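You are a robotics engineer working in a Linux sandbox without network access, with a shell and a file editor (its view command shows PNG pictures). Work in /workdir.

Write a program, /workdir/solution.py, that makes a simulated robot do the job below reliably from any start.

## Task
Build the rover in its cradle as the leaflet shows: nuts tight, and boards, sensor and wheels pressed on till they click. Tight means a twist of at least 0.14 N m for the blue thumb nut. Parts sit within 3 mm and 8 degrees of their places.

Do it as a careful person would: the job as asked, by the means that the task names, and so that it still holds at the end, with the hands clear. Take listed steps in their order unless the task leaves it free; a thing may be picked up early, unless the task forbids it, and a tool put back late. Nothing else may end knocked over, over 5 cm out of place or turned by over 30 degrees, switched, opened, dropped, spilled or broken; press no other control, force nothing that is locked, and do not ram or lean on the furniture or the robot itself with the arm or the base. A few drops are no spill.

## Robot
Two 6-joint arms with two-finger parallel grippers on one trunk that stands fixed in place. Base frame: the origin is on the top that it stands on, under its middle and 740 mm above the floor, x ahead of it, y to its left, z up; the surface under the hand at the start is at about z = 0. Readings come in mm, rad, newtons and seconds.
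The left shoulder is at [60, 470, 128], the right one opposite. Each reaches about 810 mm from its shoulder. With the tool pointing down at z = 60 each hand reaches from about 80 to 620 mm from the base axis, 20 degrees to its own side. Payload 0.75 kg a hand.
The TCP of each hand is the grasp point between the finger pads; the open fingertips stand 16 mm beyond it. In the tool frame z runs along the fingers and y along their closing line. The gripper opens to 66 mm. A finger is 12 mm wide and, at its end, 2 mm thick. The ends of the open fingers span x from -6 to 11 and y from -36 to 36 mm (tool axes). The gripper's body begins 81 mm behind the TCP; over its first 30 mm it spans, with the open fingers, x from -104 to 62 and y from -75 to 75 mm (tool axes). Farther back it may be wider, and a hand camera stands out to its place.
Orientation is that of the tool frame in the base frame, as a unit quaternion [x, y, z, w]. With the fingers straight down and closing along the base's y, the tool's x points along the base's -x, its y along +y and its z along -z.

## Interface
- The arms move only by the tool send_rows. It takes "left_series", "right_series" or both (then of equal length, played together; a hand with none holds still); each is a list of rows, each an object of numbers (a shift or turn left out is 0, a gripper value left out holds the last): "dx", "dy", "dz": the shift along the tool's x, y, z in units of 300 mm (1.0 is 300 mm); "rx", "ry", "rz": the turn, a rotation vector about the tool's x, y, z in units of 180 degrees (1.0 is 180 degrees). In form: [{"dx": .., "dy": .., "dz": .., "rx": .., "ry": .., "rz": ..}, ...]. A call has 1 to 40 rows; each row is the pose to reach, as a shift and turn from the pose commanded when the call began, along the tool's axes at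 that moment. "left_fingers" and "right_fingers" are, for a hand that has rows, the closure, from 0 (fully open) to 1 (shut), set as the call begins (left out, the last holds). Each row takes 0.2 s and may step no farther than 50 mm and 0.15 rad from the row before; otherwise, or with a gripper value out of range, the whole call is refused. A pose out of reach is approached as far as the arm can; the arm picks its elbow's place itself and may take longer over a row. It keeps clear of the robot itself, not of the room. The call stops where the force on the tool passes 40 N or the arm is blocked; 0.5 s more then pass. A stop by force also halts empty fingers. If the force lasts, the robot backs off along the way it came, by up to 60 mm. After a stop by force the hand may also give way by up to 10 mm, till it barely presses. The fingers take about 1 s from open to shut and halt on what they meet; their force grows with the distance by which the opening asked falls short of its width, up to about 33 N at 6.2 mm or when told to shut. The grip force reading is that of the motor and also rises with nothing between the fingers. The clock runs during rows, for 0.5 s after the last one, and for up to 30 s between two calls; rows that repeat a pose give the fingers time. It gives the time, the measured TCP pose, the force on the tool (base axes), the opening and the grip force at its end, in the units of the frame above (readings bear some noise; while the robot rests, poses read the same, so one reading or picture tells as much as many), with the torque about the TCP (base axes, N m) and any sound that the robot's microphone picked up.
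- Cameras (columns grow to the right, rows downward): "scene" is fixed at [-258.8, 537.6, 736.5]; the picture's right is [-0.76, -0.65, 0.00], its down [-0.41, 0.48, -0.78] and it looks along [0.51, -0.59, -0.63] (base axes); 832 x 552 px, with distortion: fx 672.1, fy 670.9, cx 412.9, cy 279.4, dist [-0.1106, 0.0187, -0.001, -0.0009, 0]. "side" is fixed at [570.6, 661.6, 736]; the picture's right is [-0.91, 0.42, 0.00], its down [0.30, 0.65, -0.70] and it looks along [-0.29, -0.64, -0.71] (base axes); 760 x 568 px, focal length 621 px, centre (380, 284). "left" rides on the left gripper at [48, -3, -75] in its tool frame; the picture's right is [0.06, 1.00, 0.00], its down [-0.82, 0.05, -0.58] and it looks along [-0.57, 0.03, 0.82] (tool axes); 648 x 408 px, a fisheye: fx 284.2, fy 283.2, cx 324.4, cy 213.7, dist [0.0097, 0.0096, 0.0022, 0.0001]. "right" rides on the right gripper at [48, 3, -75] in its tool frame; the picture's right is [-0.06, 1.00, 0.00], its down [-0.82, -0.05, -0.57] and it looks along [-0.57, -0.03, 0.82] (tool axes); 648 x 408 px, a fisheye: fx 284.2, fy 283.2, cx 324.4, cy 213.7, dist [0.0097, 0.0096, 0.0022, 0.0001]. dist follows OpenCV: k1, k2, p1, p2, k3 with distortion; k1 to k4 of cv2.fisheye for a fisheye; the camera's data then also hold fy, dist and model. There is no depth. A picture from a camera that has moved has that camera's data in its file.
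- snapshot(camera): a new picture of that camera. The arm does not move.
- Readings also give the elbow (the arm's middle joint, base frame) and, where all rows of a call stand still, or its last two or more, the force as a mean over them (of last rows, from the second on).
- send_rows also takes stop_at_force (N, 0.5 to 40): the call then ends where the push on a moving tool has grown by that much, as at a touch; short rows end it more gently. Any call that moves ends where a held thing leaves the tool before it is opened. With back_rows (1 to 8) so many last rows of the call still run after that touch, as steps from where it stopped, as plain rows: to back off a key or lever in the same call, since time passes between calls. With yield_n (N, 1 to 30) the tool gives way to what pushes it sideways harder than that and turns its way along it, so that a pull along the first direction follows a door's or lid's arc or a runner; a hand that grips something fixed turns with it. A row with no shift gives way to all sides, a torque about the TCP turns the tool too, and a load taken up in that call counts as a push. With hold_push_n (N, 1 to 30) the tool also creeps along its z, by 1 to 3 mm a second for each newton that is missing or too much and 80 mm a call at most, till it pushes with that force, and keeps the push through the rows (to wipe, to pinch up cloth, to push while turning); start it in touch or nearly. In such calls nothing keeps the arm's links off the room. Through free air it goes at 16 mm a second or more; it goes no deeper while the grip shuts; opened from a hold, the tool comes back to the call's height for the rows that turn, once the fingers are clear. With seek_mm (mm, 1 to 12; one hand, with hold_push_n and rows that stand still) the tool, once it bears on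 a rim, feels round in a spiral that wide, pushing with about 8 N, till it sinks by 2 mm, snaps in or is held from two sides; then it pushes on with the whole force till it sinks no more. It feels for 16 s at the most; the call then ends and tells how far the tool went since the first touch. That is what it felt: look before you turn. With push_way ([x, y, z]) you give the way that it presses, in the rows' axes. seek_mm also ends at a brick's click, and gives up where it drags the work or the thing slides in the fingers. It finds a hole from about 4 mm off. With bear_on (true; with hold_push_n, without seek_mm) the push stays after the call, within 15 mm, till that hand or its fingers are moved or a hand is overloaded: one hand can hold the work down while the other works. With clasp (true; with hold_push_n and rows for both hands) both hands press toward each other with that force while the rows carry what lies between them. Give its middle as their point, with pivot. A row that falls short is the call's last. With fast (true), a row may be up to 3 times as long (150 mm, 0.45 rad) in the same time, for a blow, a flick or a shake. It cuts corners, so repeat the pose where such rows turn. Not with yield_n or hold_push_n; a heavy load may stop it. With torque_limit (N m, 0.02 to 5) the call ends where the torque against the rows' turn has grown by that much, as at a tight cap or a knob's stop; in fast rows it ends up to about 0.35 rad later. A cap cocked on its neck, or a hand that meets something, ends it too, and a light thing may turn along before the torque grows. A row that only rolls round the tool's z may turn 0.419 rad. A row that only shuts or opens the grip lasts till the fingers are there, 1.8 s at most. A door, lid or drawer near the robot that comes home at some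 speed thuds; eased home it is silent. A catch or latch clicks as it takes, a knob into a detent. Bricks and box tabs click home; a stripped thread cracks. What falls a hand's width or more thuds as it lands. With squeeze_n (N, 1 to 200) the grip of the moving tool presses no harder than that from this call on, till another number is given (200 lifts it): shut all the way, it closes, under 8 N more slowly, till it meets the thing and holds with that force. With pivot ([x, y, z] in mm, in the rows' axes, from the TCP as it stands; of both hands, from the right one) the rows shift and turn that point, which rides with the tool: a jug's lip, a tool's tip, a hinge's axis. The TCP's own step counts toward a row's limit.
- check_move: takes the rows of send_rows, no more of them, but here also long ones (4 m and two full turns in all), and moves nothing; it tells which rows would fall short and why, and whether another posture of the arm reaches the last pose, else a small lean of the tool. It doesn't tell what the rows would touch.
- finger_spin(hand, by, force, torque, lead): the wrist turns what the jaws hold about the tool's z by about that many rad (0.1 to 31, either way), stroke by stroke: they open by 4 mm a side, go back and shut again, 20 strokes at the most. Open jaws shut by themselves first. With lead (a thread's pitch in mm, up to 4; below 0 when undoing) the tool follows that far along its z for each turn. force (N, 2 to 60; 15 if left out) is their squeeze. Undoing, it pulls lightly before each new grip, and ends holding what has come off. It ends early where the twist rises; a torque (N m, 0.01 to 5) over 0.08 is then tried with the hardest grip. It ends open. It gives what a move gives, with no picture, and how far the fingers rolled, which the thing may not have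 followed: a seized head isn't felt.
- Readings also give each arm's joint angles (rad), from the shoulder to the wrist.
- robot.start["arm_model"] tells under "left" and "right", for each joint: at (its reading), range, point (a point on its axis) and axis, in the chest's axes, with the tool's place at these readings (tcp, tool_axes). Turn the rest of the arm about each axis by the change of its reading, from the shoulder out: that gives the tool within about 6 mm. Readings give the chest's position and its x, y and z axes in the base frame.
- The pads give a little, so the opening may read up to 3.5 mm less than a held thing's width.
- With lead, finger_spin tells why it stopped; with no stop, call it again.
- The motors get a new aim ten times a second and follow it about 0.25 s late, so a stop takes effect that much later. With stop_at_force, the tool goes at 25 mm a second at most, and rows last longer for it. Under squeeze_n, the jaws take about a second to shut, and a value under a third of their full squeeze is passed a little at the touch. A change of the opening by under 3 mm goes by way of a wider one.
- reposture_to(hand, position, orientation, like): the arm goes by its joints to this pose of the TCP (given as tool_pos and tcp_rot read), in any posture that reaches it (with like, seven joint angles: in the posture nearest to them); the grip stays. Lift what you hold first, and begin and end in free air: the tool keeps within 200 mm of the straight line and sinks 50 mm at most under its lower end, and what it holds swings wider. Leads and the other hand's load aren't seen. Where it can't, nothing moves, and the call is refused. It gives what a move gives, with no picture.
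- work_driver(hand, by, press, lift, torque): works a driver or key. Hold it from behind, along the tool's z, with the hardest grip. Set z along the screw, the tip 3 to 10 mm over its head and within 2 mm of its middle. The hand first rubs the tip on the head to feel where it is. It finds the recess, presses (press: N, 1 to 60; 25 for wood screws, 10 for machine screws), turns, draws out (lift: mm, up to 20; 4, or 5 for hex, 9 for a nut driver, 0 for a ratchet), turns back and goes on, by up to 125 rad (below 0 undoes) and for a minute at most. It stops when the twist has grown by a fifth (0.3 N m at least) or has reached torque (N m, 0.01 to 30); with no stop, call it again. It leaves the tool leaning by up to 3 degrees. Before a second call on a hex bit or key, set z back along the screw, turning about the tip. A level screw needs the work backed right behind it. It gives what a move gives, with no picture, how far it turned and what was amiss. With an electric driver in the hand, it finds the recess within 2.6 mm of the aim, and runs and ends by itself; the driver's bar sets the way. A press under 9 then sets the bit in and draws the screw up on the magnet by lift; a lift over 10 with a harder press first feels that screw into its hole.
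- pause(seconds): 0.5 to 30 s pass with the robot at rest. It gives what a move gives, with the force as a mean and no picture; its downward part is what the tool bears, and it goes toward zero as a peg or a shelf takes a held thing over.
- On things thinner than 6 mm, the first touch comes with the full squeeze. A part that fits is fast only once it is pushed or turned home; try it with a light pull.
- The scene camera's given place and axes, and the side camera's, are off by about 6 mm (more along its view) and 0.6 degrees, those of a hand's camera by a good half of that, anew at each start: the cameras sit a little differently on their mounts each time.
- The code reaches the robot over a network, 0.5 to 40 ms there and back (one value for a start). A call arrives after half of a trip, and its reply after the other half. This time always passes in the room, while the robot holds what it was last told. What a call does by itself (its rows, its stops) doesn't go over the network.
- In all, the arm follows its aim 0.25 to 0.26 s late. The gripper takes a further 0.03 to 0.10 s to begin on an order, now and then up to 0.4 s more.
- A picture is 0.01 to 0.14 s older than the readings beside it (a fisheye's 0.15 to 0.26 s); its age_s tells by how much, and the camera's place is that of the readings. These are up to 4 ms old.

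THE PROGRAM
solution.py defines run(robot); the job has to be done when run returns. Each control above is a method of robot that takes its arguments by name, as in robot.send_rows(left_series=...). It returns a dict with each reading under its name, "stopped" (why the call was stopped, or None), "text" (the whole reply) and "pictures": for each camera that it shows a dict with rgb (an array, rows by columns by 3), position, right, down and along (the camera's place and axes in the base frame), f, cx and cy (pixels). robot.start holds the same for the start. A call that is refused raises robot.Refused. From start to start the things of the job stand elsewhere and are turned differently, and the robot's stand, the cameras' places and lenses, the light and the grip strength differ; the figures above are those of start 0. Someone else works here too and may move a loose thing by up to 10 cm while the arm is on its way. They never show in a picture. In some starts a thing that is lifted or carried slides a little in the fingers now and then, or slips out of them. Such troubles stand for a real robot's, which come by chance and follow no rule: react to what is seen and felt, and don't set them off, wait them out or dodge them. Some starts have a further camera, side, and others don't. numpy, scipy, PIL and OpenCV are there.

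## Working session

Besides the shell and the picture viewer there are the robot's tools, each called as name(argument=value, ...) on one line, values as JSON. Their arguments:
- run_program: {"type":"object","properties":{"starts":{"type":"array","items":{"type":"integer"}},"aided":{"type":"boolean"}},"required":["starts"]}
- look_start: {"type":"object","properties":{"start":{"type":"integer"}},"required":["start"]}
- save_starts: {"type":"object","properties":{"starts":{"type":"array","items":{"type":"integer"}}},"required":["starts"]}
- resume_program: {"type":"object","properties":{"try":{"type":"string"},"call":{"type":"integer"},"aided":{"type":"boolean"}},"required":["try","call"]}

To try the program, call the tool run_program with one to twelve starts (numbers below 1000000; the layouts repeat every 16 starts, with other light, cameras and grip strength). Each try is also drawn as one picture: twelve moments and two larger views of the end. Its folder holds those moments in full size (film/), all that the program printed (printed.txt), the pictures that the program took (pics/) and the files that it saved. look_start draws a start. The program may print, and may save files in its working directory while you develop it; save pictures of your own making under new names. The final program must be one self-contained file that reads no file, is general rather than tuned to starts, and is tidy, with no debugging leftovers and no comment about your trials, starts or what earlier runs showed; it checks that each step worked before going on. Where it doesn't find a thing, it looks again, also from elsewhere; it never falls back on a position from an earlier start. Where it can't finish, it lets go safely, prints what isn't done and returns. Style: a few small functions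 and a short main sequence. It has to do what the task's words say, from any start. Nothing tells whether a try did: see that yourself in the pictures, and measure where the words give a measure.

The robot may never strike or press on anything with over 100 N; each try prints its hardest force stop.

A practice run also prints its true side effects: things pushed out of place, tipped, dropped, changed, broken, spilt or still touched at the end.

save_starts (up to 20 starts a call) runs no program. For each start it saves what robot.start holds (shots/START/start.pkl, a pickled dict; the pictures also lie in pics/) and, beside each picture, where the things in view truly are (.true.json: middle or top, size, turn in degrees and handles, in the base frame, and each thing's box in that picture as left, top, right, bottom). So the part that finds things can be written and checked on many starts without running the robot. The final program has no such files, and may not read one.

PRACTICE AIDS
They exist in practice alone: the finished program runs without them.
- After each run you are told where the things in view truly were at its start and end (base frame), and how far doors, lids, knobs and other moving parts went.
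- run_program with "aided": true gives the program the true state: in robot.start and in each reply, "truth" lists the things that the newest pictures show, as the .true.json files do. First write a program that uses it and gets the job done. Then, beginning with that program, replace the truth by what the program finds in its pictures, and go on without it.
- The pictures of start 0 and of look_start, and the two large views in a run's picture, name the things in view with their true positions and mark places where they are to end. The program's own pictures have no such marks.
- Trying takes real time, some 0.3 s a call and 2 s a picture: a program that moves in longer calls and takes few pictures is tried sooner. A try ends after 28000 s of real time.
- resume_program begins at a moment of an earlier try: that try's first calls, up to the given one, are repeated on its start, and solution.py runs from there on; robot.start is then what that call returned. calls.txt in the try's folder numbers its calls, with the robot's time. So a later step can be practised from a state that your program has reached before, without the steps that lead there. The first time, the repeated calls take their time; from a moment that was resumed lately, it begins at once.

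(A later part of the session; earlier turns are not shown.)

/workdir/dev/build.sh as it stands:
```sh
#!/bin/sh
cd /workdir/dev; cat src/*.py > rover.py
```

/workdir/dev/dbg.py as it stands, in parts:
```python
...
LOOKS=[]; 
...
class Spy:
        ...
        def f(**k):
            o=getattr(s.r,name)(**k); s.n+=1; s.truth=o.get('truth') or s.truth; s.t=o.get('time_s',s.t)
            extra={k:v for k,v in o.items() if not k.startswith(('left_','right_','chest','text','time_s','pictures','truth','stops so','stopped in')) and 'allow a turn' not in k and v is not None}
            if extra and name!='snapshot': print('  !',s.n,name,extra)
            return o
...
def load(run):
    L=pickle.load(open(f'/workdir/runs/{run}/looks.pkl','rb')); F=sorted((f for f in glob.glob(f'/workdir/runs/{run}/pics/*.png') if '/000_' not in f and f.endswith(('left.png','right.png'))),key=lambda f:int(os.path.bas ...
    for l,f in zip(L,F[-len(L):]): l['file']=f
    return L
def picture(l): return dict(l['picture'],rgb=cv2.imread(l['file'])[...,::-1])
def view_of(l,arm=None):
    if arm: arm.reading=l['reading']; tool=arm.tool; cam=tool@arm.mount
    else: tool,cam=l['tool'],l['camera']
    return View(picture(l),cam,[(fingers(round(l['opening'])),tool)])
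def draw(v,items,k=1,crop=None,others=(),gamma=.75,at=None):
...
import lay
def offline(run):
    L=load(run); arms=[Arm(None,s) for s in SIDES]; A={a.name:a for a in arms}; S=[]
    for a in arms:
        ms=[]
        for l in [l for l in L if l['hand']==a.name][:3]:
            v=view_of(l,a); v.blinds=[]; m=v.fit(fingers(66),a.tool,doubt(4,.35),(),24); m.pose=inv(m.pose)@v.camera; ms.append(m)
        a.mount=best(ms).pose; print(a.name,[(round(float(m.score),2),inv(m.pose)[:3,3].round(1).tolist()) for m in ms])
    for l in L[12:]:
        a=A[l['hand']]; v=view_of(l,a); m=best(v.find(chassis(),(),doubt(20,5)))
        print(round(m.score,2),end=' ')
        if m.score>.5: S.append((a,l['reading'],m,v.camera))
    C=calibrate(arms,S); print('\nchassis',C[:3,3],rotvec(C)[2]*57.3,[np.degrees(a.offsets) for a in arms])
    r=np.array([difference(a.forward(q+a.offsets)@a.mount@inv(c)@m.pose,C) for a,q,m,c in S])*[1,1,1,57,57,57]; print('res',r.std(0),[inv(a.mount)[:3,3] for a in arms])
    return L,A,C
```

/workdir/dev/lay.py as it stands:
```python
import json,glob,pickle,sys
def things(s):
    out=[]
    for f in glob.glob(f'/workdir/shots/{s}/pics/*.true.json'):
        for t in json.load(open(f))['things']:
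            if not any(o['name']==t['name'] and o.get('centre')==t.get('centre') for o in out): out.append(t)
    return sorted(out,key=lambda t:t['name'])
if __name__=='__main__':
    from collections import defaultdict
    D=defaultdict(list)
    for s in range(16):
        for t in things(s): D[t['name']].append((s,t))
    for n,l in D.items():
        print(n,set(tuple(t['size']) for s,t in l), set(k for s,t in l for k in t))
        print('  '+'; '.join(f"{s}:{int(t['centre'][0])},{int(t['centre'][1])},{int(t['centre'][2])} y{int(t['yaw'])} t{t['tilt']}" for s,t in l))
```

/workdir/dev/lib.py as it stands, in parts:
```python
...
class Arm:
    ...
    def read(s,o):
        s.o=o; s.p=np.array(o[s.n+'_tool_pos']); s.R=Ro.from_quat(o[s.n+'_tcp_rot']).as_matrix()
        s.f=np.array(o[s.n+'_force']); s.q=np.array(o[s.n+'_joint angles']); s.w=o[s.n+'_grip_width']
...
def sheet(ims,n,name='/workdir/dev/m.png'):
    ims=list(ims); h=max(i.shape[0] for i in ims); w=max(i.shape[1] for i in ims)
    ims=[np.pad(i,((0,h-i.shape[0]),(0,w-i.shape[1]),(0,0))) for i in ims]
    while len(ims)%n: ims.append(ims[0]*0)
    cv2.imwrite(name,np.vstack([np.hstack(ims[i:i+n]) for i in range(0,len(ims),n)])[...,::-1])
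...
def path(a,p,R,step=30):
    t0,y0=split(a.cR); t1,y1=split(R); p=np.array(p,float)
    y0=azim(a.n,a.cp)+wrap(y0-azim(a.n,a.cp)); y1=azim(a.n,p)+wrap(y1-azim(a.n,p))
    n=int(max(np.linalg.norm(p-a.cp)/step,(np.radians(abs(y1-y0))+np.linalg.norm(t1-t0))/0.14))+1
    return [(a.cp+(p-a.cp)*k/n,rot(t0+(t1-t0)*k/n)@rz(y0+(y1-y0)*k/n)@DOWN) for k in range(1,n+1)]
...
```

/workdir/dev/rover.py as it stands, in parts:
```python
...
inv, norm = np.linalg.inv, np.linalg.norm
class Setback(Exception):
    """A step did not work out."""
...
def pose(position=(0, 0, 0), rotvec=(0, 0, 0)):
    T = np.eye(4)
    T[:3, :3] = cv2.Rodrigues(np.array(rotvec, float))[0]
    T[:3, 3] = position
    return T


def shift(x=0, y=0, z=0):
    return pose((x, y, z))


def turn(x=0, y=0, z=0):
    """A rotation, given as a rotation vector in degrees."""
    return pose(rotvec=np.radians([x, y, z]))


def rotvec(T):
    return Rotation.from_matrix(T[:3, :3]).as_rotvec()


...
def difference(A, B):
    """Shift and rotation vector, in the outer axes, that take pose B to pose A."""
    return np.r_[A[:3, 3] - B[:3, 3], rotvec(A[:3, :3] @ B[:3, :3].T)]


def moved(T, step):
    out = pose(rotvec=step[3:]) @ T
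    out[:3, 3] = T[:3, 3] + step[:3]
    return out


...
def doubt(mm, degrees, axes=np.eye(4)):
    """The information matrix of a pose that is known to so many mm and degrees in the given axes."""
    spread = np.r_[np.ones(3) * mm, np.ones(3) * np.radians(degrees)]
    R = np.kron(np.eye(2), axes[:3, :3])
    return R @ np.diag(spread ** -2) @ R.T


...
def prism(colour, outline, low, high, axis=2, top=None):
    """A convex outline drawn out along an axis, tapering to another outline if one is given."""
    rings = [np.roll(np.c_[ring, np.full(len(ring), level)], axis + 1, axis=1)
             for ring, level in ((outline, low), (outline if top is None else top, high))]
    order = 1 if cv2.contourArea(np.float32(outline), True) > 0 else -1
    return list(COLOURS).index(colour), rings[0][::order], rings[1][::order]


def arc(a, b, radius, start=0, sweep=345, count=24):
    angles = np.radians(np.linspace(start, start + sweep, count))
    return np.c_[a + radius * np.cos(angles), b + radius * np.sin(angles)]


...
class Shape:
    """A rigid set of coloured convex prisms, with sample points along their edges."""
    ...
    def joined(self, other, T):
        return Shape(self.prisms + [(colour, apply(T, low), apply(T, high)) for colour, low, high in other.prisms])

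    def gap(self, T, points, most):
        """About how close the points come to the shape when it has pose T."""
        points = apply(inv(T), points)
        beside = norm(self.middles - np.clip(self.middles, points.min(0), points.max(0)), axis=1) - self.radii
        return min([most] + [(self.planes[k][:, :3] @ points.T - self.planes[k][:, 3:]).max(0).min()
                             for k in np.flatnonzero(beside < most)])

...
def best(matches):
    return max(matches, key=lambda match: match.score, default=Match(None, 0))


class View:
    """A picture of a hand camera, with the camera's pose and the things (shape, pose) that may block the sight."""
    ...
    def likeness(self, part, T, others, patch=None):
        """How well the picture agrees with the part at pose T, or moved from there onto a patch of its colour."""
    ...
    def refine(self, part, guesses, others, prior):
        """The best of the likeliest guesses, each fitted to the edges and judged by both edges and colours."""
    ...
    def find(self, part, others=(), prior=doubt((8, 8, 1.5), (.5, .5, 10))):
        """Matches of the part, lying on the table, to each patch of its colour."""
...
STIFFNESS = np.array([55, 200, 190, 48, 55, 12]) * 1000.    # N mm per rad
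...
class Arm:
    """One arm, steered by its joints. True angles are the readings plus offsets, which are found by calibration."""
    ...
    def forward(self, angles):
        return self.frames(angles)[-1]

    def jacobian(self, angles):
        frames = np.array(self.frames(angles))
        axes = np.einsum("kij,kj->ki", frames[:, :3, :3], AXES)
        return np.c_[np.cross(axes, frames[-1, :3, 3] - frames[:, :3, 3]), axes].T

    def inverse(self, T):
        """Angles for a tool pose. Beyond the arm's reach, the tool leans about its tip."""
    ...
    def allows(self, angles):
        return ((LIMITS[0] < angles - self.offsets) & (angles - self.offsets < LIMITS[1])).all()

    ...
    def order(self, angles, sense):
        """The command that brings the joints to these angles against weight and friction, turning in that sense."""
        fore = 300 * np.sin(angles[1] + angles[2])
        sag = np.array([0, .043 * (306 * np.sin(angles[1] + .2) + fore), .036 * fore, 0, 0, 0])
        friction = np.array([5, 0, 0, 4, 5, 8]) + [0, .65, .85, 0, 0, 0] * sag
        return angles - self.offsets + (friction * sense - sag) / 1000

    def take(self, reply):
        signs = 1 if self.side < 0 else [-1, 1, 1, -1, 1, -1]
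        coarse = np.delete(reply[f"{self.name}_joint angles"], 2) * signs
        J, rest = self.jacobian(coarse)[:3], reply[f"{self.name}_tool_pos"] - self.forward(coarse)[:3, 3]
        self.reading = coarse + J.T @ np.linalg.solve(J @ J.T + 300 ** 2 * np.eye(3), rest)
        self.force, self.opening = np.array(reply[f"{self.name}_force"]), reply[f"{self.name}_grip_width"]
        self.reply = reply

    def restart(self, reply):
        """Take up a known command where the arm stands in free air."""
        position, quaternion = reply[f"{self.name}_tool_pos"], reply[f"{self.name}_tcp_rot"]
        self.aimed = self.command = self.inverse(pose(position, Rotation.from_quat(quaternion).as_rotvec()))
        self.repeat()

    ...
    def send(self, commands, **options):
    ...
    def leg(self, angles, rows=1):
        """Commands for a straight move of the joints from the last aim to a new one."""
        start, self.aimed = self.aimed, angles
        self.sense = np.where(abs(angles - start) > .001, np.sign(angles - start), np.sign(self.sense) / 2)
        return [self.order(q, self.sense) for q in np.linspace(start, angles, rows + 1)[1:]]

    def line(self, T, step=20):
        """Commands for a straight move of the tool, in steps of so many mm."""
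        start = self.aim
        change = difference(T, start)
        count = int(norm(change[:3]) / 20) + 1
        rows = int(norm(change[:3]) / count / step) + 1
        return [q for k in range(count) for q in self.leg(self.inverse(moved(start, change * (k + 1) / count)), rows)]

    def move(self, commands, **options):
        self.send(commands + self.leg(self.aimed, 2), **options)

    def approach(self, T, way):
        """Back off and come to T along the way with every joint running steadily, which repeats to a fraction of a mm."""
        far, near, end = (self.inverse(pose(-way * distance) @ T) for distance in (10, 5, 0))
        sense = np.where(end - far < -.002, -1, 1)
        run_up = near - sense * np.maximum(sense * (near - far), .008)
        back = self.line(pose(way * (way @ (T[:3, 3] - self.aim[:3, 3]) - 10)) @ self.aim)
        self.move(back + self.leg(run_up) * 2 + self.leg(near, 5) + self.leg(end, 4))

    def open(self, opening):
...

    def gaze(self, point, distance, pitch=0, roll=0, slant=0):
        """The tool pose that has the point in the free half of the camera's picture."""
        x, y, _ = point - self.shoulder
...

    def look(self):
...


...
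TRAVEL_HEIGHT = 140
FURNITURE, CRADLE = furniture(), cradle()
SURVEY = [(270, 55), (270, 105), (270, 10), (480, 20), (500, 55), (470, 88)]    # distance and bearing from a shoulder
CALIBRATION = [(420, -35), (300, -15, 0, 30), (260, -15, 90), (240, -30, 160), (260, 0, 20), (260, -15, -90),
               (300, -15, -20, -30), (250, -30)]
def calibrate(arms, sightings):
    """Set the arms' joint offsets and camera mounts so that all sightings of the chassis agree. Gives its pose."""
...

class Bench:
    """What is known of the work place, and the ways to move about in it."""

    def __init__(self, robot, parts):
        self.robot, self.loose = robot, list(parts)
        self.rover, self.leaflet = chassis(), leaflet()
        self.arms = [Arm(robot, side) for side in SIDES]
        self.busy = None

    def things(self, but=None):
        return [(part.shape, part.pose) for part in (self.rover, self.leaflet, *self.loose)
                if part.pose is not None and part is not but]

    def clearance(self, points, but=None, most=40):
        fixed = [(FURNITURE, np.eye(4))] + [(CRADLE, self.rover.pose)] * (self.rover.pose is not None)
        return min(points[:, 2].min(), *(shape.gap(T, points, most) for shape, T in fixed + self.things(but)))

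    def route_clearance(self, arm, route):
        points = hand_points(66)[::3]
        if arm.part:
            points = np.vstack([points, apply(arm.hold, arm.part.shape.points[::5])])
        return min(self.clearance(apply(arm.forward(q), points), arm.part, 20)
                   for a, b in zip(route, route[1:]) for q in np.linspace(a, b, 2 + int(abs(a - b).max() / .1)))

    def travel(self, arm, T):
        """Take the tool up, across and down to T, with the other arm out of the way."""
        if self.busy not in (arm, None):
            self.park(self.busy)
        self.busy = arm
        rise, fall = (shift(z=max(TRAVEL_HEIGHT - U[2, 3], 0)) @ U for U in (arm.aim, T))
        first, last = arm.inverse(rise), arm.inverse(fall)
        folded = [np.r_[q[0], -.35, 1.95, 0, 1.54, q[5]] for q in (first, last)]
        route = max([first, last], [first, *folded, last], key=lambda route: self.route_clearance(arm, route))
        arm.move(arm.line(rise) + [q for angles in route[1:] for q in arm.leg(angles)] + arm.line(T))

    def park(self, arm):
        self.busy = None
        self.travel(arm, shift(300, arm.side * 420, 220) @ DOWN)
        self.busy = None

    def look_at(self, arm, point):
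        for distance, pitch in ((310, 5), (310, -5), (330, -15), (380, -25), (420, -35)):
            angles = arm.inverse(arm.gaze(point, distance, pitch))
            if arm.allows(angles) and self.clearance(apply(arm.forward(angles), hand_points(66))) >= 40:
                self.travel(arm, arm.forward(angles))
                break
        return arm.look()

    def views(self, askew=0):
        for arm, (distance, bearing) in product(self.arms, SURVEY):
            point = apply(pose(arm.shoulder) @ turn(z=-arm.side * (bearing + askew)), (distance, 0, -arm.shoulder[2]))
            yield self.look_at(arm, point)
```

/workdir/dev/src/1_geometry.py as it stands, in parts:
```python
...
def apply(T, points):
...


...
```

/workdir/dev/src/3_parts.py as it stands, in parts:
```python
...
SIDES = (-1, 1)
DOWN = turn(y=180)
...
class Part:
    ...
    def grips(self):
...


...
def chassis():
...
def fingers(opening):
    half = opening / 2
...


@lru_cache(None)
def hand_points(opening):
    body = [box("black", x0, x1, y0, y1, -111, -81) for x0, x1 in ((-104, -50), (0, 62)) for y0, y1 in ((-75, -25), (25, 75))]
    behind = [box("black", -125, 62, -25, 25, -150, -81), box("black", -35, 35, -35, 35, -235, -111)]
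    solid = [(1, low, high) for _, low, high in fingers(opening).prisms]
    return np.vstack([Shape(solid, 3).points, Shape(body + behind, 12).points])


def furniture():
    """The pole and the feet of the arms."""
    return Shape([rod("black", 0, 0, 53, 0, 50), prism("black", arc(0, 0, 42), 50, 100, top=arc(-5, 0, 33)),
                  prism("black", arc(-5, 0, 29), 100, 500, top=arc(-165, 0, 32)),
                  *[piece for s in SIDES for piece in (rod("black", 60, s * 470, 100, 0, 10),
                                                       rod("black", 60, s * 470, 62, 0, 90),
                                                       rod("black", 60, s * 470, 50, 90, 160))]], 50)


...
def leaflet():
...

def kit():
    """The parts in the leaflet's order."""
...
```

run_program(starts=[10], aided=true)

```text
start 10: the program crashed; ended at 46 s after 31 calls; force stops 1, the hardest at 55 N; side effects: none; picture: runs/014_start10/film.png
truly, at the start (base frame, mm): gear motor middle [154.0, 191.0, 11.0], turned -172.0 degrees; spacer sleeve middle [324.0, -43.0, 11.0], turned 175.0 degrees; gear motor middle [29.0, -201.0, 11.0], turned -10.0 degrees; spacer sleeve middle [39.0, 239.0, 11.0], turned 104.0 degrees; battery pack middle [-12.0, 108.0, 9.0], turned 17.0 degrees; rover deck middle [271.0, 341.0, 15.0], turned -27.0 degrees; rover wheel middle [240.0, 185.0, 27.0], turned 0.0 degrees; blue thumb nut middle [328.0, 140.0, 7.0], turned -57.0 degrees; rover wheel middle [240.0, -205.0, 27.0], turned 0.0 degrees; blue thumb nut middle [201.0, 136.0, 7.0], turned 162.0 degrees; rover controller board middle [15.0, -321.0, 5.0], turned -23.0 degrees; motor shield middle [145.0, -290.0, 10.0], turned -81.0 degrees; distance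 sensor middle [312.0, -332.0, 14.0], turned -127.0 degrees; rover chassis middle [189.0, -10.0, 45.0], turned -90.0 degrees; rover leaflet middle [478.0, 35.0, 133.0], turned -86.0 degrees
truly, at the end (base frame, mm): gear motor middle [154.0, 191.0, 11.0], turned -172.0 degrees; spacer sleeve middle [324.0, -43.0, 11.0], turned 175.0 degrees; gear motor middle [29.0, -201.0, 11.0], turned -10.0 degrees; spacer sleeve middle [39.0, 239.0, 11.0], turned 104.0 degrees; battery pack middle [-12.0, 108.0, 9.0], turned 17.0 degrees; rover deck middle [271.0, 341.0, 15.0], turned -27.0 degrees; rover wheel middle [240.0, 185.0, 27.0], turned 0.0 degrees; blue thumb nut middle [328.0, 140.0, 7.0], turned -57.0 degrees; rover wheel middle [240.0, -205.0, 27.0], turned 0.0 degrees; blue thumb nut middle [201.0, 136.0, 7.0], turned 162.0 degrees; rover controller board middle [15.0, -321.0, 5.0], turned -23.0 degrees; motor shield middle [145.0, -290.0, 10.0], turned -81.0 degrees; distance sensor middle [312.0, -332.0, 14.0], turned -127.0 degrees; rover chassis middle [189.0, -10.0, 45.0], turned -90.0 degrees; rover leaflet middle [478.0, 35.0, 133.0], turned -86.0 degrees
Traceback (most recent call last):
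  File "solution.py", line 13, in run
    a.move(a.leg(q1)); a.open(0)
    ~~~~~~^^^^^^^^^^^
  File "/workdir/dev/rover.py", line 626, in move
    self.send(commands + self.leg(self.aimed, 2), **options)
    ~~~~~~~~~^^^^^^^^^^^^^^^^^^^^^^^^^^^^^^^^^^^^^^^^^^^^^^^
  File "/workdir/dev/rover.py", line 609, in send
    raise Setback(f"the {self.name} arm was stopped")
rover.Setback: the left arm was stopped
```

```bash
cd /workdir; cat runs/014_start10/log.txt | tr -s ' ' | cut -c1-250
```

```text
[144.1 29.1 202.27] [-1.5 7.2 -2.6] [-4.1 -7.46 7.18 2.26 -1.8 -0.52]
[142.05 31.94 199.36] [-0.1 4.4 -1.4] [ 1.15 -3.14 4.33 -0.53 7.49 -1.25]
[138.06 32.8 198.77] [-0.5 3.7 -0.9] [ 1.24 -2.76 1.57 -3.43 7.07 3.02]
[135.03 33.63 198.05] [ 0.5 -0.1 1.8] [ 1.43 -3.45 1.66 -1.8 2.32 2.29]
[131.23 35.47 197.3 ] [0.1 0.1 1.5] [ 1.46 -4.31 1.43 -3.7 3.67 1.56]
[128.34 36.42 197.23] [-0.2 0.7 2.4] [ 0.94 -4.74 -0.24 -0.38 1.97 2.84]
[124.64 37.54 195.63] [ 1. -3.1 2.6] [ 0.53 -4.41 1.97 -1.65 -2.43 2.11]
[121.81 39.99 195.09] [1.2 0.8 1.7] [-0.3 -3.64 0.15 2.12 4.64 2.38]
[118.84 41.1 194.55] [ 0.1 -1.3 1.7] [ 1.92 -2.33 -2.14 -2.36 5.1 1.65]
[114.5 43.01 194.11] [-1.1 2.8 1.5] [-0.98 -2.5 -2.15 -2.72 8.05 3.92]
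[112.46 44.35 193.34] [0.2 0.2 2.4] [ 1.74 -2.39 -0.7 -3.74 5.15 0.19]
[109.24 45.99 192.96] [0.3 2. 0.2] [ 0.87 -3.48 1.64 -3.26 3.55 3.47]
[106.69 47.87 192.53] [-0.2 4.3 -0.2] [ 3.8 -4.3 3.15 -8.18 3.16 0.74]
[103.73 48.61 193.01] [0. 1.6 0.1] [ 0.66 -3.03 1.53 -1.66 3.67 2.01]
[101.34 49.99 193.84] [ 1.4 -0.3 0.7] [ 2.59 -3.34 -0.45 -4.05 5.72 3.28]
[ 97.9 50.97 194.18] [0.1 0.3 1.4] [ 1.37 -2.91 -0.99 -4.78 5.41 0.55]
[ 95.06 51.74 194.75] [1. 0. 1.8] [ 1.12 -2.71 -1.24 -4.39 3.72 4.83]
[ 92.65 53.12 195.71] [-0.3 -0.9 1.6] [ 1.3 -3.57 -0.79 -3.17 4.34 4.1 ]
[ 89.2 53.36 197.01] [-0.5 0. 2.3] [ 0.45 -2.54 -4.19 -4.6 4.1 4.37]
[ 86.11 55.73 197.52] [-0.2 2.8 0.3] [-1.93 -3.6 -0.93 -2.55 7.67 -1.36]
[ 83.42 56.28 198.57] [0. 1.6 1.2] [-0.38 -3.15 -2.39 -5.46 6.4 -1.09]
[ 81.76 57.55 199.32] [1.1 0.7 1.1] [ 1.45 -3.95 0.6 -3.81 4.69 -0.82]
[ 80.63 58.59 200.81] [1.6 4.4 0. ] [ 5.17 -3.7 -0.25 -3.56 6.24 3.46]
[ 75.24 58.99 202.04] [-1.6 -0.4 1.4] [ 0.22 -4.06 -0.1 -6.29 3.39 0.73]
[ 72.45 59.84 202.77] [ 0.1 1.5 -0.2] [-0.18 -4.27 3.23 -5.14 0.31 2. ]
 ! 31 send_rows {'stopped': "stopped in row 6 (left hand): the force on the tool passed its limit at 55 N (the readings are from after the stop) (hand on the robot's body); the commanded pose is now the measured one"}
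```

```bash
cd /workdir; tail -3 runs/014_start10/calls.txt; cat > solution.py <<'E'
import sys; sys.path.insert(0,'/workdir/dev')
from dbg import *
def run(robot):
    sys.stdout=open("log.txt","w",buffering=1)
    raw=robot; robot=Spy(robot); b=Bench(robot,[]); a=b.arms[1]
    q0=np.array([-1.81,0.14,1.59,0.59,1.44,-0.51]); q1=a.inverse(a.gaze(np.array([189,-10,35.]),260,-15,90))
    a.take(robot.start); a.aimed=q0; a.sense=np.sign(q0-q1)/2; a.command=a.order(q0,a.sense)
    def sr(**k):
        print(np.array([list(r.values()) for r in k['left_series']])*[300,300,300,180,180,180]); print(raw.check_move(**k)['text']); o=raw.send_rows(**k); print(o['text']); return o
    robot.send_rows=sr
    try: a.move(a.leg(q1))
    except Setback: pass
    raw.snapshot(camera='scene'); raw.snapshot(camera='left')
E
```

```text
29 43.4 s send_rows
30 44.7 s send_rows
31 46.4 s send_rows
```

resume_program(try="014_start10", call=30, aided=true)

```text
start 10: the program ran to its end; ended at 46 s after 4 calls; force stops 1, the hardest at 55 N; side effects: none; picture: runs/015_start10/film.png
truly, at the start (base frame, mm): gear motor middle [154.0, 191.0, 11.0], turned -172.0 degrees; spacer sleeve middle [324.0, -43.0, 11.0], turned 175.0 degrees; gear motor middle [29.0, -201.0, 11.0], turned -10.0 degrees; spacer sleeve middle [39.0, 239.0, 11.0], turned 104.0 degrees; battery pack middle [-12.0, 108.0, 9.0], turned 17.0 degrees; rover deck middle [271.0, 341.0, 15.0], turned -27.0 degrees; rover wheel middle [240.0, 185.0, 27.0], turned 0.0 degrees; blue thumb nut middle [328.0, 140.0, 7.0], turned -57.0 degrees; rover wheel middle [240.0, -205.0, 27.0], turned 0.0 degrees; blue thumb nut middle [201.0, 136.0, 7.0], turned 162.0 degrees; rover controller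 board middle [15.0, -321.0, 5.0], turned -23.0 degrees; motor shield middle [145.0, -290.0, 10.0], turned -81.0 degrees; distance sensor middle [312.0, -332.0, 14.0], turned -127.0 degrees; rover chassis middle [189.0, -10.0, 45.0], turned -90.0 degrees; rover leaflet middle [478.0, 35.0, 133.0], turned -86.0 degrees
truly, at the end (base frame, mm): gear motor middle [154.0, 191.0, 11.0], turned -172.0 degrees; spacer sleeve middle [324.0, -43.0, 11.0], turned 175.0 degrees; gear motor middle [29.0, -201.0, 11.0], turned -10.0 degrees; spacer sleeve middle [39.0, 239.0, 11.0], turned 104.0 degrees; battery pack middle [-12.0, 108.0, 9.0], turned 17.0 degrees; rover deck middle [271.0, 341.0, 15.0], turned -27.0 degrees; rover wheel middle [240.0, 185.0, 27.0], turned 0.0 degrees; blue thumb nut middle [328.0, 140.0, 7.0], turned -57.0 degrees; rover wheel middle [240.0, -205.0, 27.0], turned 0.0 degrees; blue thumb nut middle [201.0, 136.0, 7.0], turned 162.0 degrees; rover controller board middle [15.0, -321.0, 5.0], turned -23.0 degrees; motor shield middle [145.0, -290.0, 10.0], turned -81.0 degrees; distance sensor middle [312.0, -332.0, 14.0], turned -127.0 degrees; rover chassis middle [189.0, -10.0, 45.0], turned -90.0 degrees; rover leaflet middle [478.0, 35.0, 133.0], turned -86.0 degrees
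```

```bash
cd /workdir; d=$(ls -d runs/* | tail -1); echo $d; cat $d/log.txt | tr -s ' ' | cut -c1-250; ls $d/film $d/pics; tail -5 $d/calls.txt
```

```text
runs/015_start10
[[ -1.66 2.87 4.39 2.16 0.94 -6.79]
 [ -3.53 5.84 8.44 4.25 1.97 -13.63]
 [ -5.64 8.96 12.16 6.26 3.1 -20.51]
 [ -7.98 12.26 15.56 8.2 4.32 -27.44]
 [-10.57 15.77 18.66 10.07 5.63 -34.41]
 [-13.39 19.52 21.46 11.88 7.03 -41.4 ]
 [-16.45 23.55 23.98 13.64 8.53 -48.42]
 [-19.73 27.88 26.23 15.34 10.12 -55.46]
 [-23.24 32.55 28.23 17. 11.81 -62.51]
 [-26.95 37.59 29.98 18.61 13.59 -69.56]
 [-30.84 43.02 31.5 20.18 15.48 -76.62]
 [-34.89 48.88 32.81 21.72 17.48 -83.67]
 [-39.08 55.19 33.9 23.23 19.59 -90.71]
 [-43.39 61.96 34.8 24.72 21.83 -97.72]
 [-41.57 59.2 37.82 24.14 22.22 -97.16]
 [-41.57 59.2 37.82 24.14 22.22 -97.16]]
every row is in reach
time_s: 46.4
left_tool_pos: [64.1, 71.7, 186.6]
left_tcp_rot: [0.519, 0.83, 0.08, 0.188]
left_force: [0.4, 8.8, 2.0]
left_torque: [-1.04, 0.72, -1.0]
left_grip_width: 66.0
left_gripper_force: 0.1
left_joint angles: [1.763, 0.127, 0.0, 1.606, -0.414, 1.438, 0.705]
left_elbow: [40.8, 374.0, 418.1]
right_tool_pos: [299.2, -421.0, 220.3]
right_tcp_rot: [0.0, 1.0, 0.001, 0.002]
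right_force: [0.9, 0.9, 0.3]
right_torque: [-0.01, -0.02, 0.0]
right_grip_width: 66.0
right_gripper_force: 0.1
right_joint angles: [0.202, -0.382, 0.0, 1.981, 0.002, 1.538, 0.201]
right_elbow: [5.0, -480.9, 429.2]
left joints allow a turn about the tool's z of: [0.873, -2.269]
chest position: [-0.0, 0.0, 128.0]
chest axes: [[1.0, 0.0, 0.0], [0.0, 1.0, 0.0], [0.0, 0.0, 1.0]]
stops so far: 1, the hardest at 55 N
stopped in row 6 (left hand): the force on the tool passed its limit at 55 N (the readings are from after the stop) (hand on the robot's body); the commanded pose is now the measured one
runs/015_start10/film:
00_0s.png
01_5s.png
02_11s.png
03_17s.png
04_22s.png
05_27s.png
06_27s.png
07_33s.png
08_38s.png
09_43s.png
10_46s.png
11_46s.png

runs/015_start10/pics:
042_scene.json
042_scene.png
043_left.json
043_left.png
30 44.7 s send_rows
31 44.8 s check_move
32 46.4 s send_rows
33 46.4 s snapshot
34 46.5 s snapshot
```

```bash
cd /workdir/dev; sed -i 's/def offline(run):/def offline(run,first=12):/; s/for l in L\[12:\]:/for l in L[first:]:/' dbg.py; cat > t2.py <<'E'
from dbg import *
L,A,C=offline('013_start10',0); a=A['left']
q0=np.array([-1.81,0.14,1.59,0.59,1.44,-0.51]); q1=a.inverse(a.gaze(np.array([189,-10,35.]),260,-15,90))
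P=hand_points(66)
for q in list(np.linspace(q0,q1,13)[:5])+[np.array([-1.763,.127,1.606,.414,1.438,-.705])]:
    T=a.forward(q+a.offsets); g=[FURNITURE.gap(np.eye(4),apply(T,p[None]),200) for p in P]; print(T[:3,3],min(g),P[np.argmin(g)],apply(T,P[np.argmin(g)]))
sheet([cv2.imread('../runs/015_start10/pics/042_scene.png')[...,::-1],cv2.imread('../runs/015_start10/film/11_46s.png')[...,::-1]],2)
E
python3 t2.py
```

```text
right [(0.91, [-4.2, -1.5, 86.5]), (0.89, [-4.2, -1.5, 86.5]), (0.99, [-4.3, -1.5, 86.5])]
left [(0.87, [-1.1, -3.4, 86.9]), (0.8, [-1.2, -3.4, 87.0]), (0.89, [-1.1, -3.4, 87.1])]
0 0 0 0 0.82 0.84 0 0 0 0 0.54 0.81 0.47 0.77 
chassis [193.14  -8.04  35.4 ] -0.7461004745377905 [array([-0.18,  1.14, -2.18, -0.84,  1.09, -0.64]), array([-2.77,  0.35, -0.3 ,  6.03, -3.77,  1.42])]
res [0.45 0.17 0.98 0.38 0.15 0.06] [array([-4.24, -1.54, 86.45]), array([-1.  , -3.51, 87.03])]
[ 63.13  38.06 213.57] -18.130210671838228 [ -55.4  -75.  -111. ] [-63.81   1.45 273.24]
[ 69.81  36.62 210.2 ] 0.08343069624771005 [ -50.  -75. -106.] [-45.57  -5.27 275.72]
[ 76.34  35.06 207.3 ] 12.12066825527969 [   0.  -75. -106.] [-40.15  29.97 264.45]
[ 82.77  33.37 204.9 ] 17.342669206574072 [   6.2  -75.  -111. ] [-32.73  25.35 272.57]
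[ 89.14  31.53 202.99] 20.438475927816967 [ 31. -75. -81.] [-18.37  27.21 242.61]
[ 57.63  52.39 194.56] 2.9673343545845157 [ -50.  -75. -106.] [-41.74  -3.01 274.67]
```

View /workdir/dev/m.png

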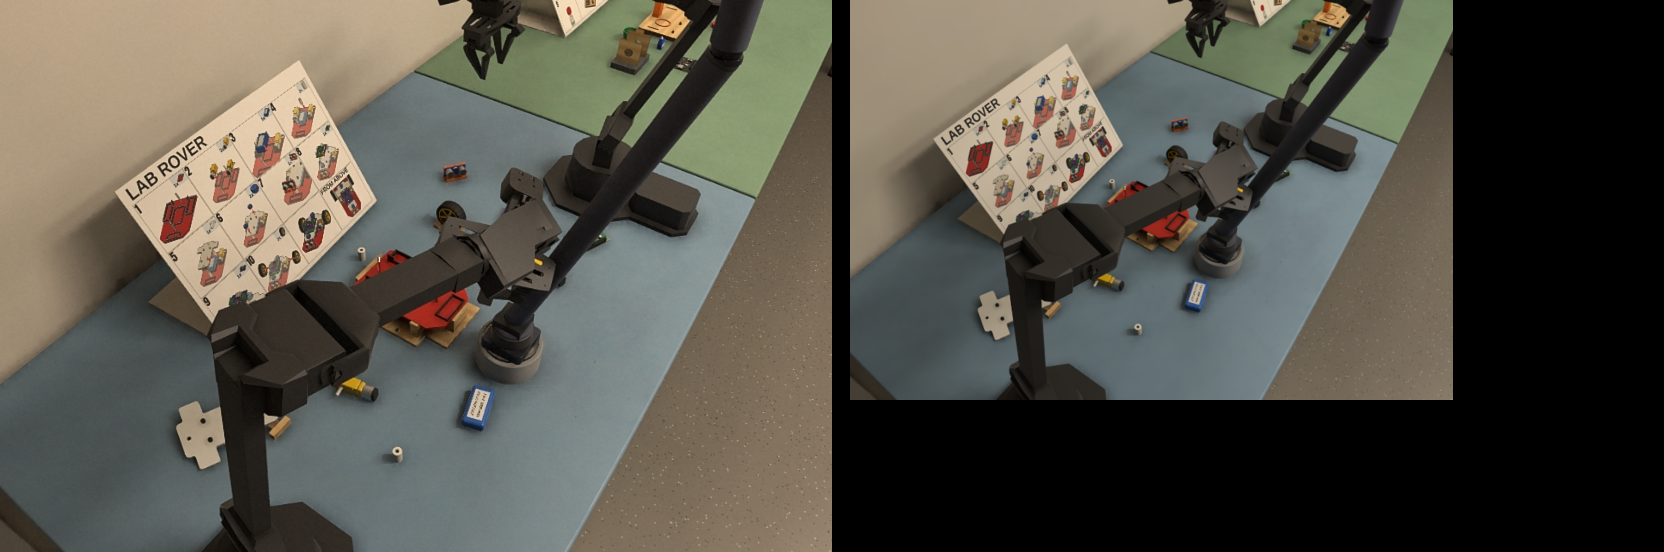

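```bash
cd /workdir/dev; python3 - <<'E'
s=open('src/3_parts.py').read()
s=s.replace('''prism("black", arc(-5, 0, 29), 100, 500, top=arc(-165, 0, 32))''','''prism("black", arc(-10, 0, 25), 100, 500, top=arc(-140, 0, 25))''')
s=s.replace('''    return np.vstack([Shape(solid, 3).points, Shape(body + behind, 12).points])''','''    return Shape(solid, 3).points, Shape(body + behind, 12).points''')
s=s.replace('''def hand_points(opening):
''','''def hand_points(opening):
    """Points on the fingers, and on the rest of the hand."""
''')
open('src/3_parts.py','w').write(s)
s=open('src/4_arm.py').read()
s=s.replace("sense = np.where(end - far < -.002, -1, 1)","sense = np.where(abs(end - far) > .002, np.sign(end - far), (1, 1, 1, -1, -1, 1))")
open('src/4_arm.py','w').write(s)
s=open('src/5_bench.py').read()
s=s[:s.index('class Bench:')]+'''class Bench:
    """What is known of the work place, and the ways to move about in it."""

    def __init__(self, robot, parts):
        self.robot, self.loose = robot, list(parts)
        self.rover, self.leaflet = chassis(), leaflet()
        self.arms = [Arm(robot, side) for side in SIDES]
        self.busy = self.plate = None

    def things(self, but=None):
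        return [(FURNITURE, np.eye(4))] + [(part.shape, part.pose) for part in (self.rover, self.leaflet, *self.loose)
                                           if part.pose is not None and part is not but]

    def clearance(self, points, but=None, most=60):
        cradles = [] if self.plate is None else [(CRADLE, self.plate)]
        return min(points[:, 2].min() + 2, *(shape.gap(T, points, most) for shape, T in cradles + self.things(but)))

    def room(self, arm, route, most=30):
        """The least clearance of the hand and its load along a route through joint angles."""
        points = np.vstack(hand_points(66))[::3]
        if arm.part:
            points = np.vstack([points, apply(arm.hold, arm.part.shape.points[::5])])
        return min(self.clearance(apply(arm.forward(q), points), arm.part, most)
                   for a, b in zip(route, route[1:]) for q in np.linspace(a, b, 2 + int(abs(a - b).max() / .1))[1:])

    def travel(self, arm, T):
        """Take the tool up, across and down to T, with the other arm out of the way."""
        if self.busy not in (arm, None):
            self.park(self.busy)
        self.busy = arm
        rise, fall = (shift(z=max(TRAVEL_HEIGHT - U[2, 3], 0)) @ U for U in (arm.aim, T))
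        first, last = arm.inverse(rise), arm.inverse(fall)
        routes = [first, last], [first, *[np.r_[q[0], -.35, 1.95, 0, 1.54, q[5]] for q in (first, last)], last]
        rooms = [self.room(arm, route) for route in routes]
        pace = 1 if max(rooms) >= 30 else 30
        arm.move(arm.line(rise) + [q for angles in routes[np.argmax(rooms)][1:] for q in arm.leg(angles, pace)] +
                 arm.leg(last, 2) + arm.line(T))

    def park(self, arm):
        self.busy = None
        self.travel(arm, shift(300, arm.side * 420, 220) @ DOWN)
        self.busy = None

    def look_from(self, arm, poses):
        """A view from the first of the tool poses that is safe, or else from where the hand is."""
        for angles in map(arm.inverse, poses):
            if arm.allows(angles) and self.room(arm, [angles] * 2, 60) >= 60:
                self.travel(arm, arm.forward(angles))
                break
        return arm.look()

    def look_at(self, arm, point, roll=0):
        stands = (310, 5), (310, -5), (330, -15), (380, -25), (420, -35)
        return self.look_from(arm, [arm.gaze(point, *stand, roll) for stand in stands])

    def views(self, askew=0):
        for arm, (distance, bearing) in product(self.arms, SURVEY):
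            point = apply(pose(arm.shoulder) @ turn(z=-arm.side * (bearing + askew)), (distance, 0, -arm.shoulder[2]))
            yield self.look_at(arm, point, 4 * askew)

    def prepare(self):
        """Find the chassis, and calibrate both arms on it."""
        for arm in self.arms:
            arm.restart(self.robot.start)
            self.park(arm)
            arm.find_fingers()
        matches = (best(view.find(self.rover, (), doubt(20, 5))) for askew in (0, 15) for view in self.views(askew))
        found = next((match.pose for match in matches if match.score > .5), None)
        if found is None:
            raise Setback("the chassis was not found")
        sightings = []
        for arm, stand in product(self.arms, CALIBRATION):
            view = self.look_from(arm, [arm.gaze(found[:3, 3], *stand)])
            match = best(view.find(self.rover, (), doubt(20, 5)))
            if match.score > .5:
                sightings.append((arm, arm.reading, match, view.camera))
        self.plate = self.rover.pose = calibrate(self.arms, sightings)
        for arm in self.arms:
            arm.aimed = arm.aimed + arm.offsets

    def survey(self):
        """Find the leaflet and the loose parts."""
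        views = list(self.views())
        places = [shift(x, y) for x in range(300, 700, 20) for y in range(-300, 301, 30)]
        self.leaflet.pose = best(view.refine(self.leaflet, [view.likeness(self.leaflet, T, ()) for T in places], (),
                                             doubt((20, 20, 1), (.2, .2, 5))) for view in views[4::6]).pose
        others = self.things()
        matches = [(match, part) for part in self.loose for view in views
                   for match in view.find(part, others, doubt(8, (5, 5, 10)) if part.name == "deck" else doubt((8, 8, 1.5), (.5, .5, 10)))]
        for match, part in sorted(matches, key=lambda pair: -pair[0].score):
            taken = any(norm((other.pose - match.pose)[:2, 3]) < 20 for other in self.loose if other.pose is not None)
            side = apply(inv(self.plate), match.pose[:3, 3])[1] * part.seat[1, 3]
            if part.pose is None and match.score > .4 and not taken and side >= 0:
                part.pose = match.pose
                if (self.plate @ part.seat)[:3, 2] @ part.pose[:3, 2] < -.5:
                    part.pose = part.pose @ shift(z=19.2) @ turn(y=180)


'''
open('src/5_bench.py','w').write(s)
s=open('src/4_arm.py').read()
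s=s.rstrip('\n')+'''

    def find_fingers(self):
        """Place the camera on the hand by where the open fingers show in its picture."""
        view = self.look()
        view.blinds = []
        match = best(view.fit(fingers(66), self.tool, doubt(4, .35), (), 24, self.tool @ shift(x, y))
                     for x, y in product((-5, 0, 5), repeat=2))
        if match.score > .5:
            self.mount = inv(match.pose) @ view.camera

    def nudge(self, way):
        """Joint steps for a mm along the way, by the fewest joints, so that the others stay stuck where they are."""
        J = self.jacobian(self.aimed)[:3] * ((0, 1, 0, 0, 0, 0) if abs(way[2]) > .7 else (0, 0, 0, 1, 1, 0))
        step = np.linalg.lstsq(J, way, rcond=None)[0]
        return step / (way @ J @ step)

    def press(self, force, shake=0, rows=12):
        """Build up a force on what the tool touches while the wrist shakes by so many rad, and ease off again."""
        here = self.reading + self.offsets
        load = self.jacobian(here)[:3].T @ force / STIFFNESS
        firm = self.order(here, np.clip(load / .01, -1, 1))
        self.send([firm + load * min(1, 1.5 * k / rows) + shake * np.array([0, 0, 0, np.cos(k), np.sin(k), 2 * np.sin(.6 * k)])
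                   for k in range(1, rows + 1)] + [firm + load])
        self.aimed, self.sense = self.reading + self.offsets, np.sign(load) * (abs(load) > .01)
        self.move([])


'''
open('src/4_arm.py','w').write(s)
E
cat > src/6_plan.py <<'E'
# ---------------------------------------------------------------- planning

@dataclass
class Carry:
    """One arm taking a part from one pose to another in one grip (the tool's pose in the part's frame)."""
    cost: float
    arm: Arm
    grip: np.ndarray
    source: np.ndarray
    target: np.ndarray


def awkwardness(bench, arm, part, T):
    """How unwelcome it is to hold the part with the tool at T."""
    angles = arm.inverse(T)
    lean = np.degrees(norm(difference(arm.forward(angles), T)[3:]))
    slant = np.degrees(np.arccos(np.clip(-T[2, 2], -1, 1)))
    if not arm.allows(angles) or lean > 3 or slant > 52:
        return np.inf
    tips, body = hand_points(min(round(part.width) + 10, 66))
    near = bench.clearance(apply(T, tips), part, 12)
    far = min(bench.clearance(apply(shift(z=lift) @ T, body), part, 40) for lift in (0, 60, 120))
    if near < -1 or far < 5:
        return np.inf
    return (slant / 12) ** 2 + 2 * lean + 30 / (near + 2) + 80 / far + .5 / angles[2] + (angles[5] / 2.8) ** 8


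def holds(bench, part, T):
    """For each arm and grip: the least awkwardness at pose T, and the like pose of the part that has it."""
    likes = [T @ turn(z=angle) for angle in part.turns]
    costs = [[awkwardness(bench, arm, part, like @ grip) for like in likes] for arm, grip in product(bench.arms, part.grips())]
    return [(min(row), likes[np.argmin(row)]) for row in costs]


def best_carry(bench, part, sources, targets):
    return min((Carry(a + b, arm, grip, source, target) for (arm, grip), (a, source), (b, target)
                in zip(product(bench.arms, part.grips()), sources, targets)), key=lambda carry: carry.cost)


def free_spots(bench, part):
    """Places on the table with room for the part, nearest to both arms first."""
    size = norm(part.shape.points[:, :2], axis=1).max()
    spots = [(x, y) for x in range(100, 420, 40) for y in range(-220, 221, 40)
             if bench.clearance(np.c_[arc(x, y, size), np.full(24, 20)], part) > 20
             and all(norm(T[:2, 3] - (x, y)) > size + 45 for _, T in bench.things(part))]
    return sorted(spots, key=lambda spot: max(norm(arm.shoulder[:2] - spot) for arm in bench.arms))


def plan(bench, part):
    """The carries that bring the part to its seat: one, or two by way of a free place."""
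    sources, targets = holds(bench, part, part.pose), holds(bench, part, bench.plate @ part.seat @ shift(z=part.travel))
    plans = [[best_carry(bench, part, sources, targets)]]
    if plans[0][0].cost > 35:
        for spot, yaw in product(free_spots(bench, part)[:5], range(0, 360 // len(part.turns), 45)):
            stops = holds(bench, part, shift(*spot) @ turn(z=yaw) @ part.rests[0])
            plans.append([best_carry(bench, part, sources, stops), best_carry(bench, part, stops, targets)])
    carries = min(plans, key=lambda carries: sum(carry.cost for carry in carries))
    if not np.isfinite(sum(carry.cost for carry in carries)):
        raise Setback("no arm can bring it to its place")
    return carries


E
cat > src/7_skills.py <<'E'
# ---------------------------------------------------------------- handling

Z = np.array([0., 0, 1])


def sight(bench, arm, part, widest):
    """Place a loose part by a new picture from close by."""
    view, others = arm.look(), bench.things(part)
    match = view.fit(part.shape, part.pose, doubt((3, 3, 1), (1, 1, 3)), others, widest)
    if match.score < .45:
        raise Setback("it is not where it was")
    part.pose = match.pose


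def pick(bench, arm, part, grip):
    bench.travel(arm, shift(z=60) @ part.pose @ grip)
    arm.open(part.width + 18)
    sight(bench, arm, part, 16)
    bias = np.zeros(6)
    for _ in range(4):
        arm.approach(moved(shift(z=15) @ part.pose @ grip, bias), -Z)
        sight(bench, arm, part, 8)
        bias = difference(arm.aim, arm.tool)
        error = difference(arm.tool, shift(z=15) @ part.pose @ grip)
        log("pick", error, bias)
        if norm(error[:2]) < 1 and norm(error[3:]) < .02:
            break
    arm.move(arm.line(shift(z=-15 - error[2]) @ arm.aim, 3))
    arm.open(0)
    log("closed", difference(arm.tool, part.pose @ grip), arm.opening)
    if abs(arm.opening - part.width + 1.5) > 4:
        raise Setback("the fingers missed it")
    slip = difference(inv(arm.tool) @ part.pose, inv(grip)) * (1, 0, 1, 0, 1, 0)
    arm.part, arm.hold = part, moved(inv(grip), slip)
    arm.first_hold = arm.hold
    arm.move(arm.line(shift(z=30) @ arm.aim, 6))


def measure(bench, arm, widest=8):
    """Place the held part and the rover by one new picture. Gives the part's pose in its seat's frame."""
    view, part = arm.look(), arm.part
    held = view.fit(part.shape, arm.tool @ arm.first_hold, doubt((1.5, .7, 1), (1, 2, 1), arm.tool), bench.things(part), widest,
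                    arm.tool @ arm.hold)
    if held.score < .35:
        raise Setback("it is not in the fingers")
    part.pose, arm.hold = held.pose, inv(arm.tool) @ held.pose
    rover = view.fit(bench.rover.shape, bench.plate, doubt((2, 2, .7), (.2, .2, .7)), bench.things(bench.rover), widest,
                     bench.rover.pose)
    if rover.score < .35:
        raise Setback("the rover is not where it was")
    bench.rover.pose = rover.pose
    miss = difference(inv(rover.pose @ part.seat) @ held.pose, np.eye(4))
    log("miss", miss, held.score, rover.score, difference(arm.hold, arm.first_hold), arm.force)
    return miss


def insert(bench, arm):
    part = arm.part
    way = -(bench.plate @ part.seat)[:3, 2]

    def above(gap):
        return bench.rover.pose @ part.seat @ shift(z=part.travel + gap) @ inv(arm.hold)

    bench.travel(arm, above(15))
    measure(bench, arm, 16)
    bias, gap = np.zeros(6), 5
    for attempt in range(12):
        arm.approach(moved(above(gap), bias), way)
        miss = measure(bench, arm)
        bias, gap = bias + (difference(arm.aim, arm.tool) - bias) * (.7 if attempt else 1), 2
        if norm(miss[:2]) + abs(miss[5]) * part.shape.radii.max() / 2 < .45 + .08 * attempt:
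            arm.move(arm.leg(arm.aimed + arm.nudge(way) * (miss[2] - part.travel + 3.5), 6))
            log("dipped")
            miss = measure(bench, arm)
            if miss[2] > part.travel - 2:
                arm.press(5 * way, .012)
                log("shaken")
                miss = measure(bench, arm)
            if miss[2] < part.travel - 2:
                break
    else:
        raise Setback("it does not go in")
    while miss[2] > 4:
        arm.move(arm.line(pose(way * min(miss[2] - 1, 8)) @ arm.aim, 2))
        last, miss = miss, measure(bench, arm)
        if last[2] - miss[2] < 1:
            break
    arm.press(10 * way, .012)
    log("pressed")
    return measure(bench, arm)


def release(arm):
    arm.open(arm.part.width + 6)
    arm.part = None
    arm.move(arm.line(shift(z=35) @ arm.aim, 6))


def set_down(bench, arm, T):
    bench.travel(arm, shift(z=15) @ T @ inv(arm.hold))
    arm.move(arm.line(shift(z=(T - arm.tool @ arm.hold)[2, 3] - 2) @ arm.aim, 2))
    arm.part.pose = arm.tool @ arm.hold
    release(arm)


def fit_part(bench, part):
    while True:
        carry, *more = plan(bench, part)
        log(part.name, carry.arm.name, carry.cost, len(more), rotvec(carry.grip @ DOWN) * 57.3)
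        part.pose = carry.source
        pick(bench, carry.arm, part, carry.grip)
        if not more:
            break
        set_down(bench, carry.arm, carry.target)
    part.seat = inv(bench.plate) @ carry.target @ shift(z=-part.travel)
    log("SAVE")
    insert(bench, carry.arm)
    release(carry.arm)
    bench.loose.remove(part)
    bench.rover.shape = bench.rover.shape.joined(part.shape, part.seat)
    carry.arm.look()
    log("SAVE")


E
./build.sh; cat >> dbg.py <<'E'
STATE={}
def fmt(x):
    if isinstance(x,np.ndarray):
        if x.shape==(6,): x=x*[1,1,1,57.3,57.3,57.3]
        return '['+' '.join(f'{v:.1f}' for v in x.ravel())+']'
    return f'{x:.2f}' if isinstance(x,float) else str(x)
def log(*a):
    b=STATE.get('b'); r=b.robot if b else None
    if a[0]=='SAVE' and r:
        for o in (b,*b.arms): o.robot=None
        pickle.dump(b,open(f'state{r.n}.pkl','wb'))
        for o in (b,*b.arms): o.robot=r
    print(f'{r.n}/{len(LOOKS)-1}' if r else '',*map(fmt,a))
rover.log=log
_fit=View.fit
def fit(self,shape,*a,**k):
    m=_fit(self,shape,*a,**k)
    if hasattr(self,'n') and sys._getframe(1).f_code.co_name!='refine': LOOKS[self.n].setdefault('fits',[]).append((shape,m.pose,m.score))
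    return m
View.fit=fit
def session(robot,body,state=None):
    sys.stdout=open("log.txt","w",buffering=1); robot=Spy(robot); t=time.time()
    if state:
        b=pickle.load(open(f'/workdir/runs/{state[0]}/state{state[1]}.pkl','rb')); robot.n=state[1]
        for o in (b,*b.arms): o.robot=robot
    else: b=Bench(robot,kit())
    STATE['b']=b
    try: body(b)
    except Exception:
        import traceback; traceback.print_exc(file=sys.stdout,limit=-3)
    finally: pickle.dump(LOOKS,open('looks.pkl','wb')); print('real',round(time.time()-t),'cpu',round(time.process_time()))
def show(run,idx,k=1,crop=None,n=3,lines=True):
    L=load(run); ims=[]
    for i in idx:
        v=view_of(L[i]); last={id(s):(s,T) for s,T,_ in sorted(L[i].get('fits',[]),key=lambda f:f[2])}
        im=np.ascontiguousarray(draw(v,list(last.values()) if lines else [],k,crop,at=v.centre-[0,35])); cv2.putText(im,str(i),(3,14),0,.5,(255,255,0)); ims.append(im)
    sheet(ims,n)
E
cat > ../solution.py <<'E'
import sys; sys.path.insert(0,'/workdir/dev')
from dbg import *
def body(b):
    b.prepare(); b.survey(); log('SAVE')
    for p in (b.leaflet,*b.loose): log(p.name,p.pose[:3,3])
    for p in list(b.loose)[:6]: fit_part(b,p)
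def run(robot): session(robot,body)
E
```

```text
(no output)
```

run_program(starts=[3], aided=true)

```text
start 3: the program ran to its end; ended at 131 s after 66 calls; force stops 0; side effects: none; picture: runs/016_start3/film.png
truly, at the start (base frame, mm): gear motor middle [236.0, 207.0, 11.0], turned -150.0 degrees; spacer sleeve middle [113.0, -226.0, 11.0], turned -28.0 degrees; gear motor middle [86.0, -98.0, 11.0], turned 31.0 degrees; spacer sleeve middle [302.0, -129.0, 11.0], turned -116.0 degrees; battery pack middle [397.0, 116.0, 9.0], turned -107.0 degrees; rover deck middle [400.0, 319.0, 19.0], turned -81.0 degrees; rover wheel middle [340.0, 185.0, 27.0], turned 0.0 degrees; blue thumb nut middle [26.0, -352.0, 7.0], turned 151.0 degrees; rover wheel middle [340.0, -205.0, 27.0], turned 0.0 degrees; blue thumb nut middle [184.0, -248.0, 7.0], turned -61.0 degrees; rover controller board middle [180.0, -145.0, 5.0], turned -158.0 degrees; motor shield middle [280.0, -371.0, 10.0], turned -132.0 degrees; distance sensor middle [379.0, -301.0, 14.0], turned 35.0 degrees; rover chassis middle [289.0, -10.0, 45.0], turned -90.0 degrees; rover leaflet middle [602.0, 6.0, 133.0], turned -91.0 degrees
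truly, at the end (base frame, mm): gear motor middle [236.0, 207.0, 11.0], turned -150.0 degrees; spacer sleeve middle [113.0, -226.0, 11.0], turned -28.0 degrees; gear motor middle [86.0, -98.0, 11.0], turned 31.0 degrees; spacer sleeve middle [302.0, -129.0, 11.0], turned -116.0 degrees; battery pack middle [397.0, 116.0, 9.0], turned -107.0 degrees; rover deck middle [400.0, 319.0, 19.0], turned -81.0 degrees; rover wheel middle [340.0, 185.0, 27.0], turned 0.0 degrees; blue thumb nut middle [26.0, -352.0, 7.0], turned 151.0 degrees; rover wheel middle [340.0, -205.0, 27.0], turned 0.0 degrees; blue thumb nut middle [184.0, -248.0, 7.0], turned -61.0 degrees; rover controller board middle [180.0, -145.0, 5.0], turned -158.0 degrees; motor shield middle [280.0, -371.0, 10.0], turned -132.0 degrees; distance sensor middle [379.0, -301.0, 14.0], turned 35.0 degrees; rover chassis middle [289.0, -10.0, 45.0], turned -90.0 degrees
```

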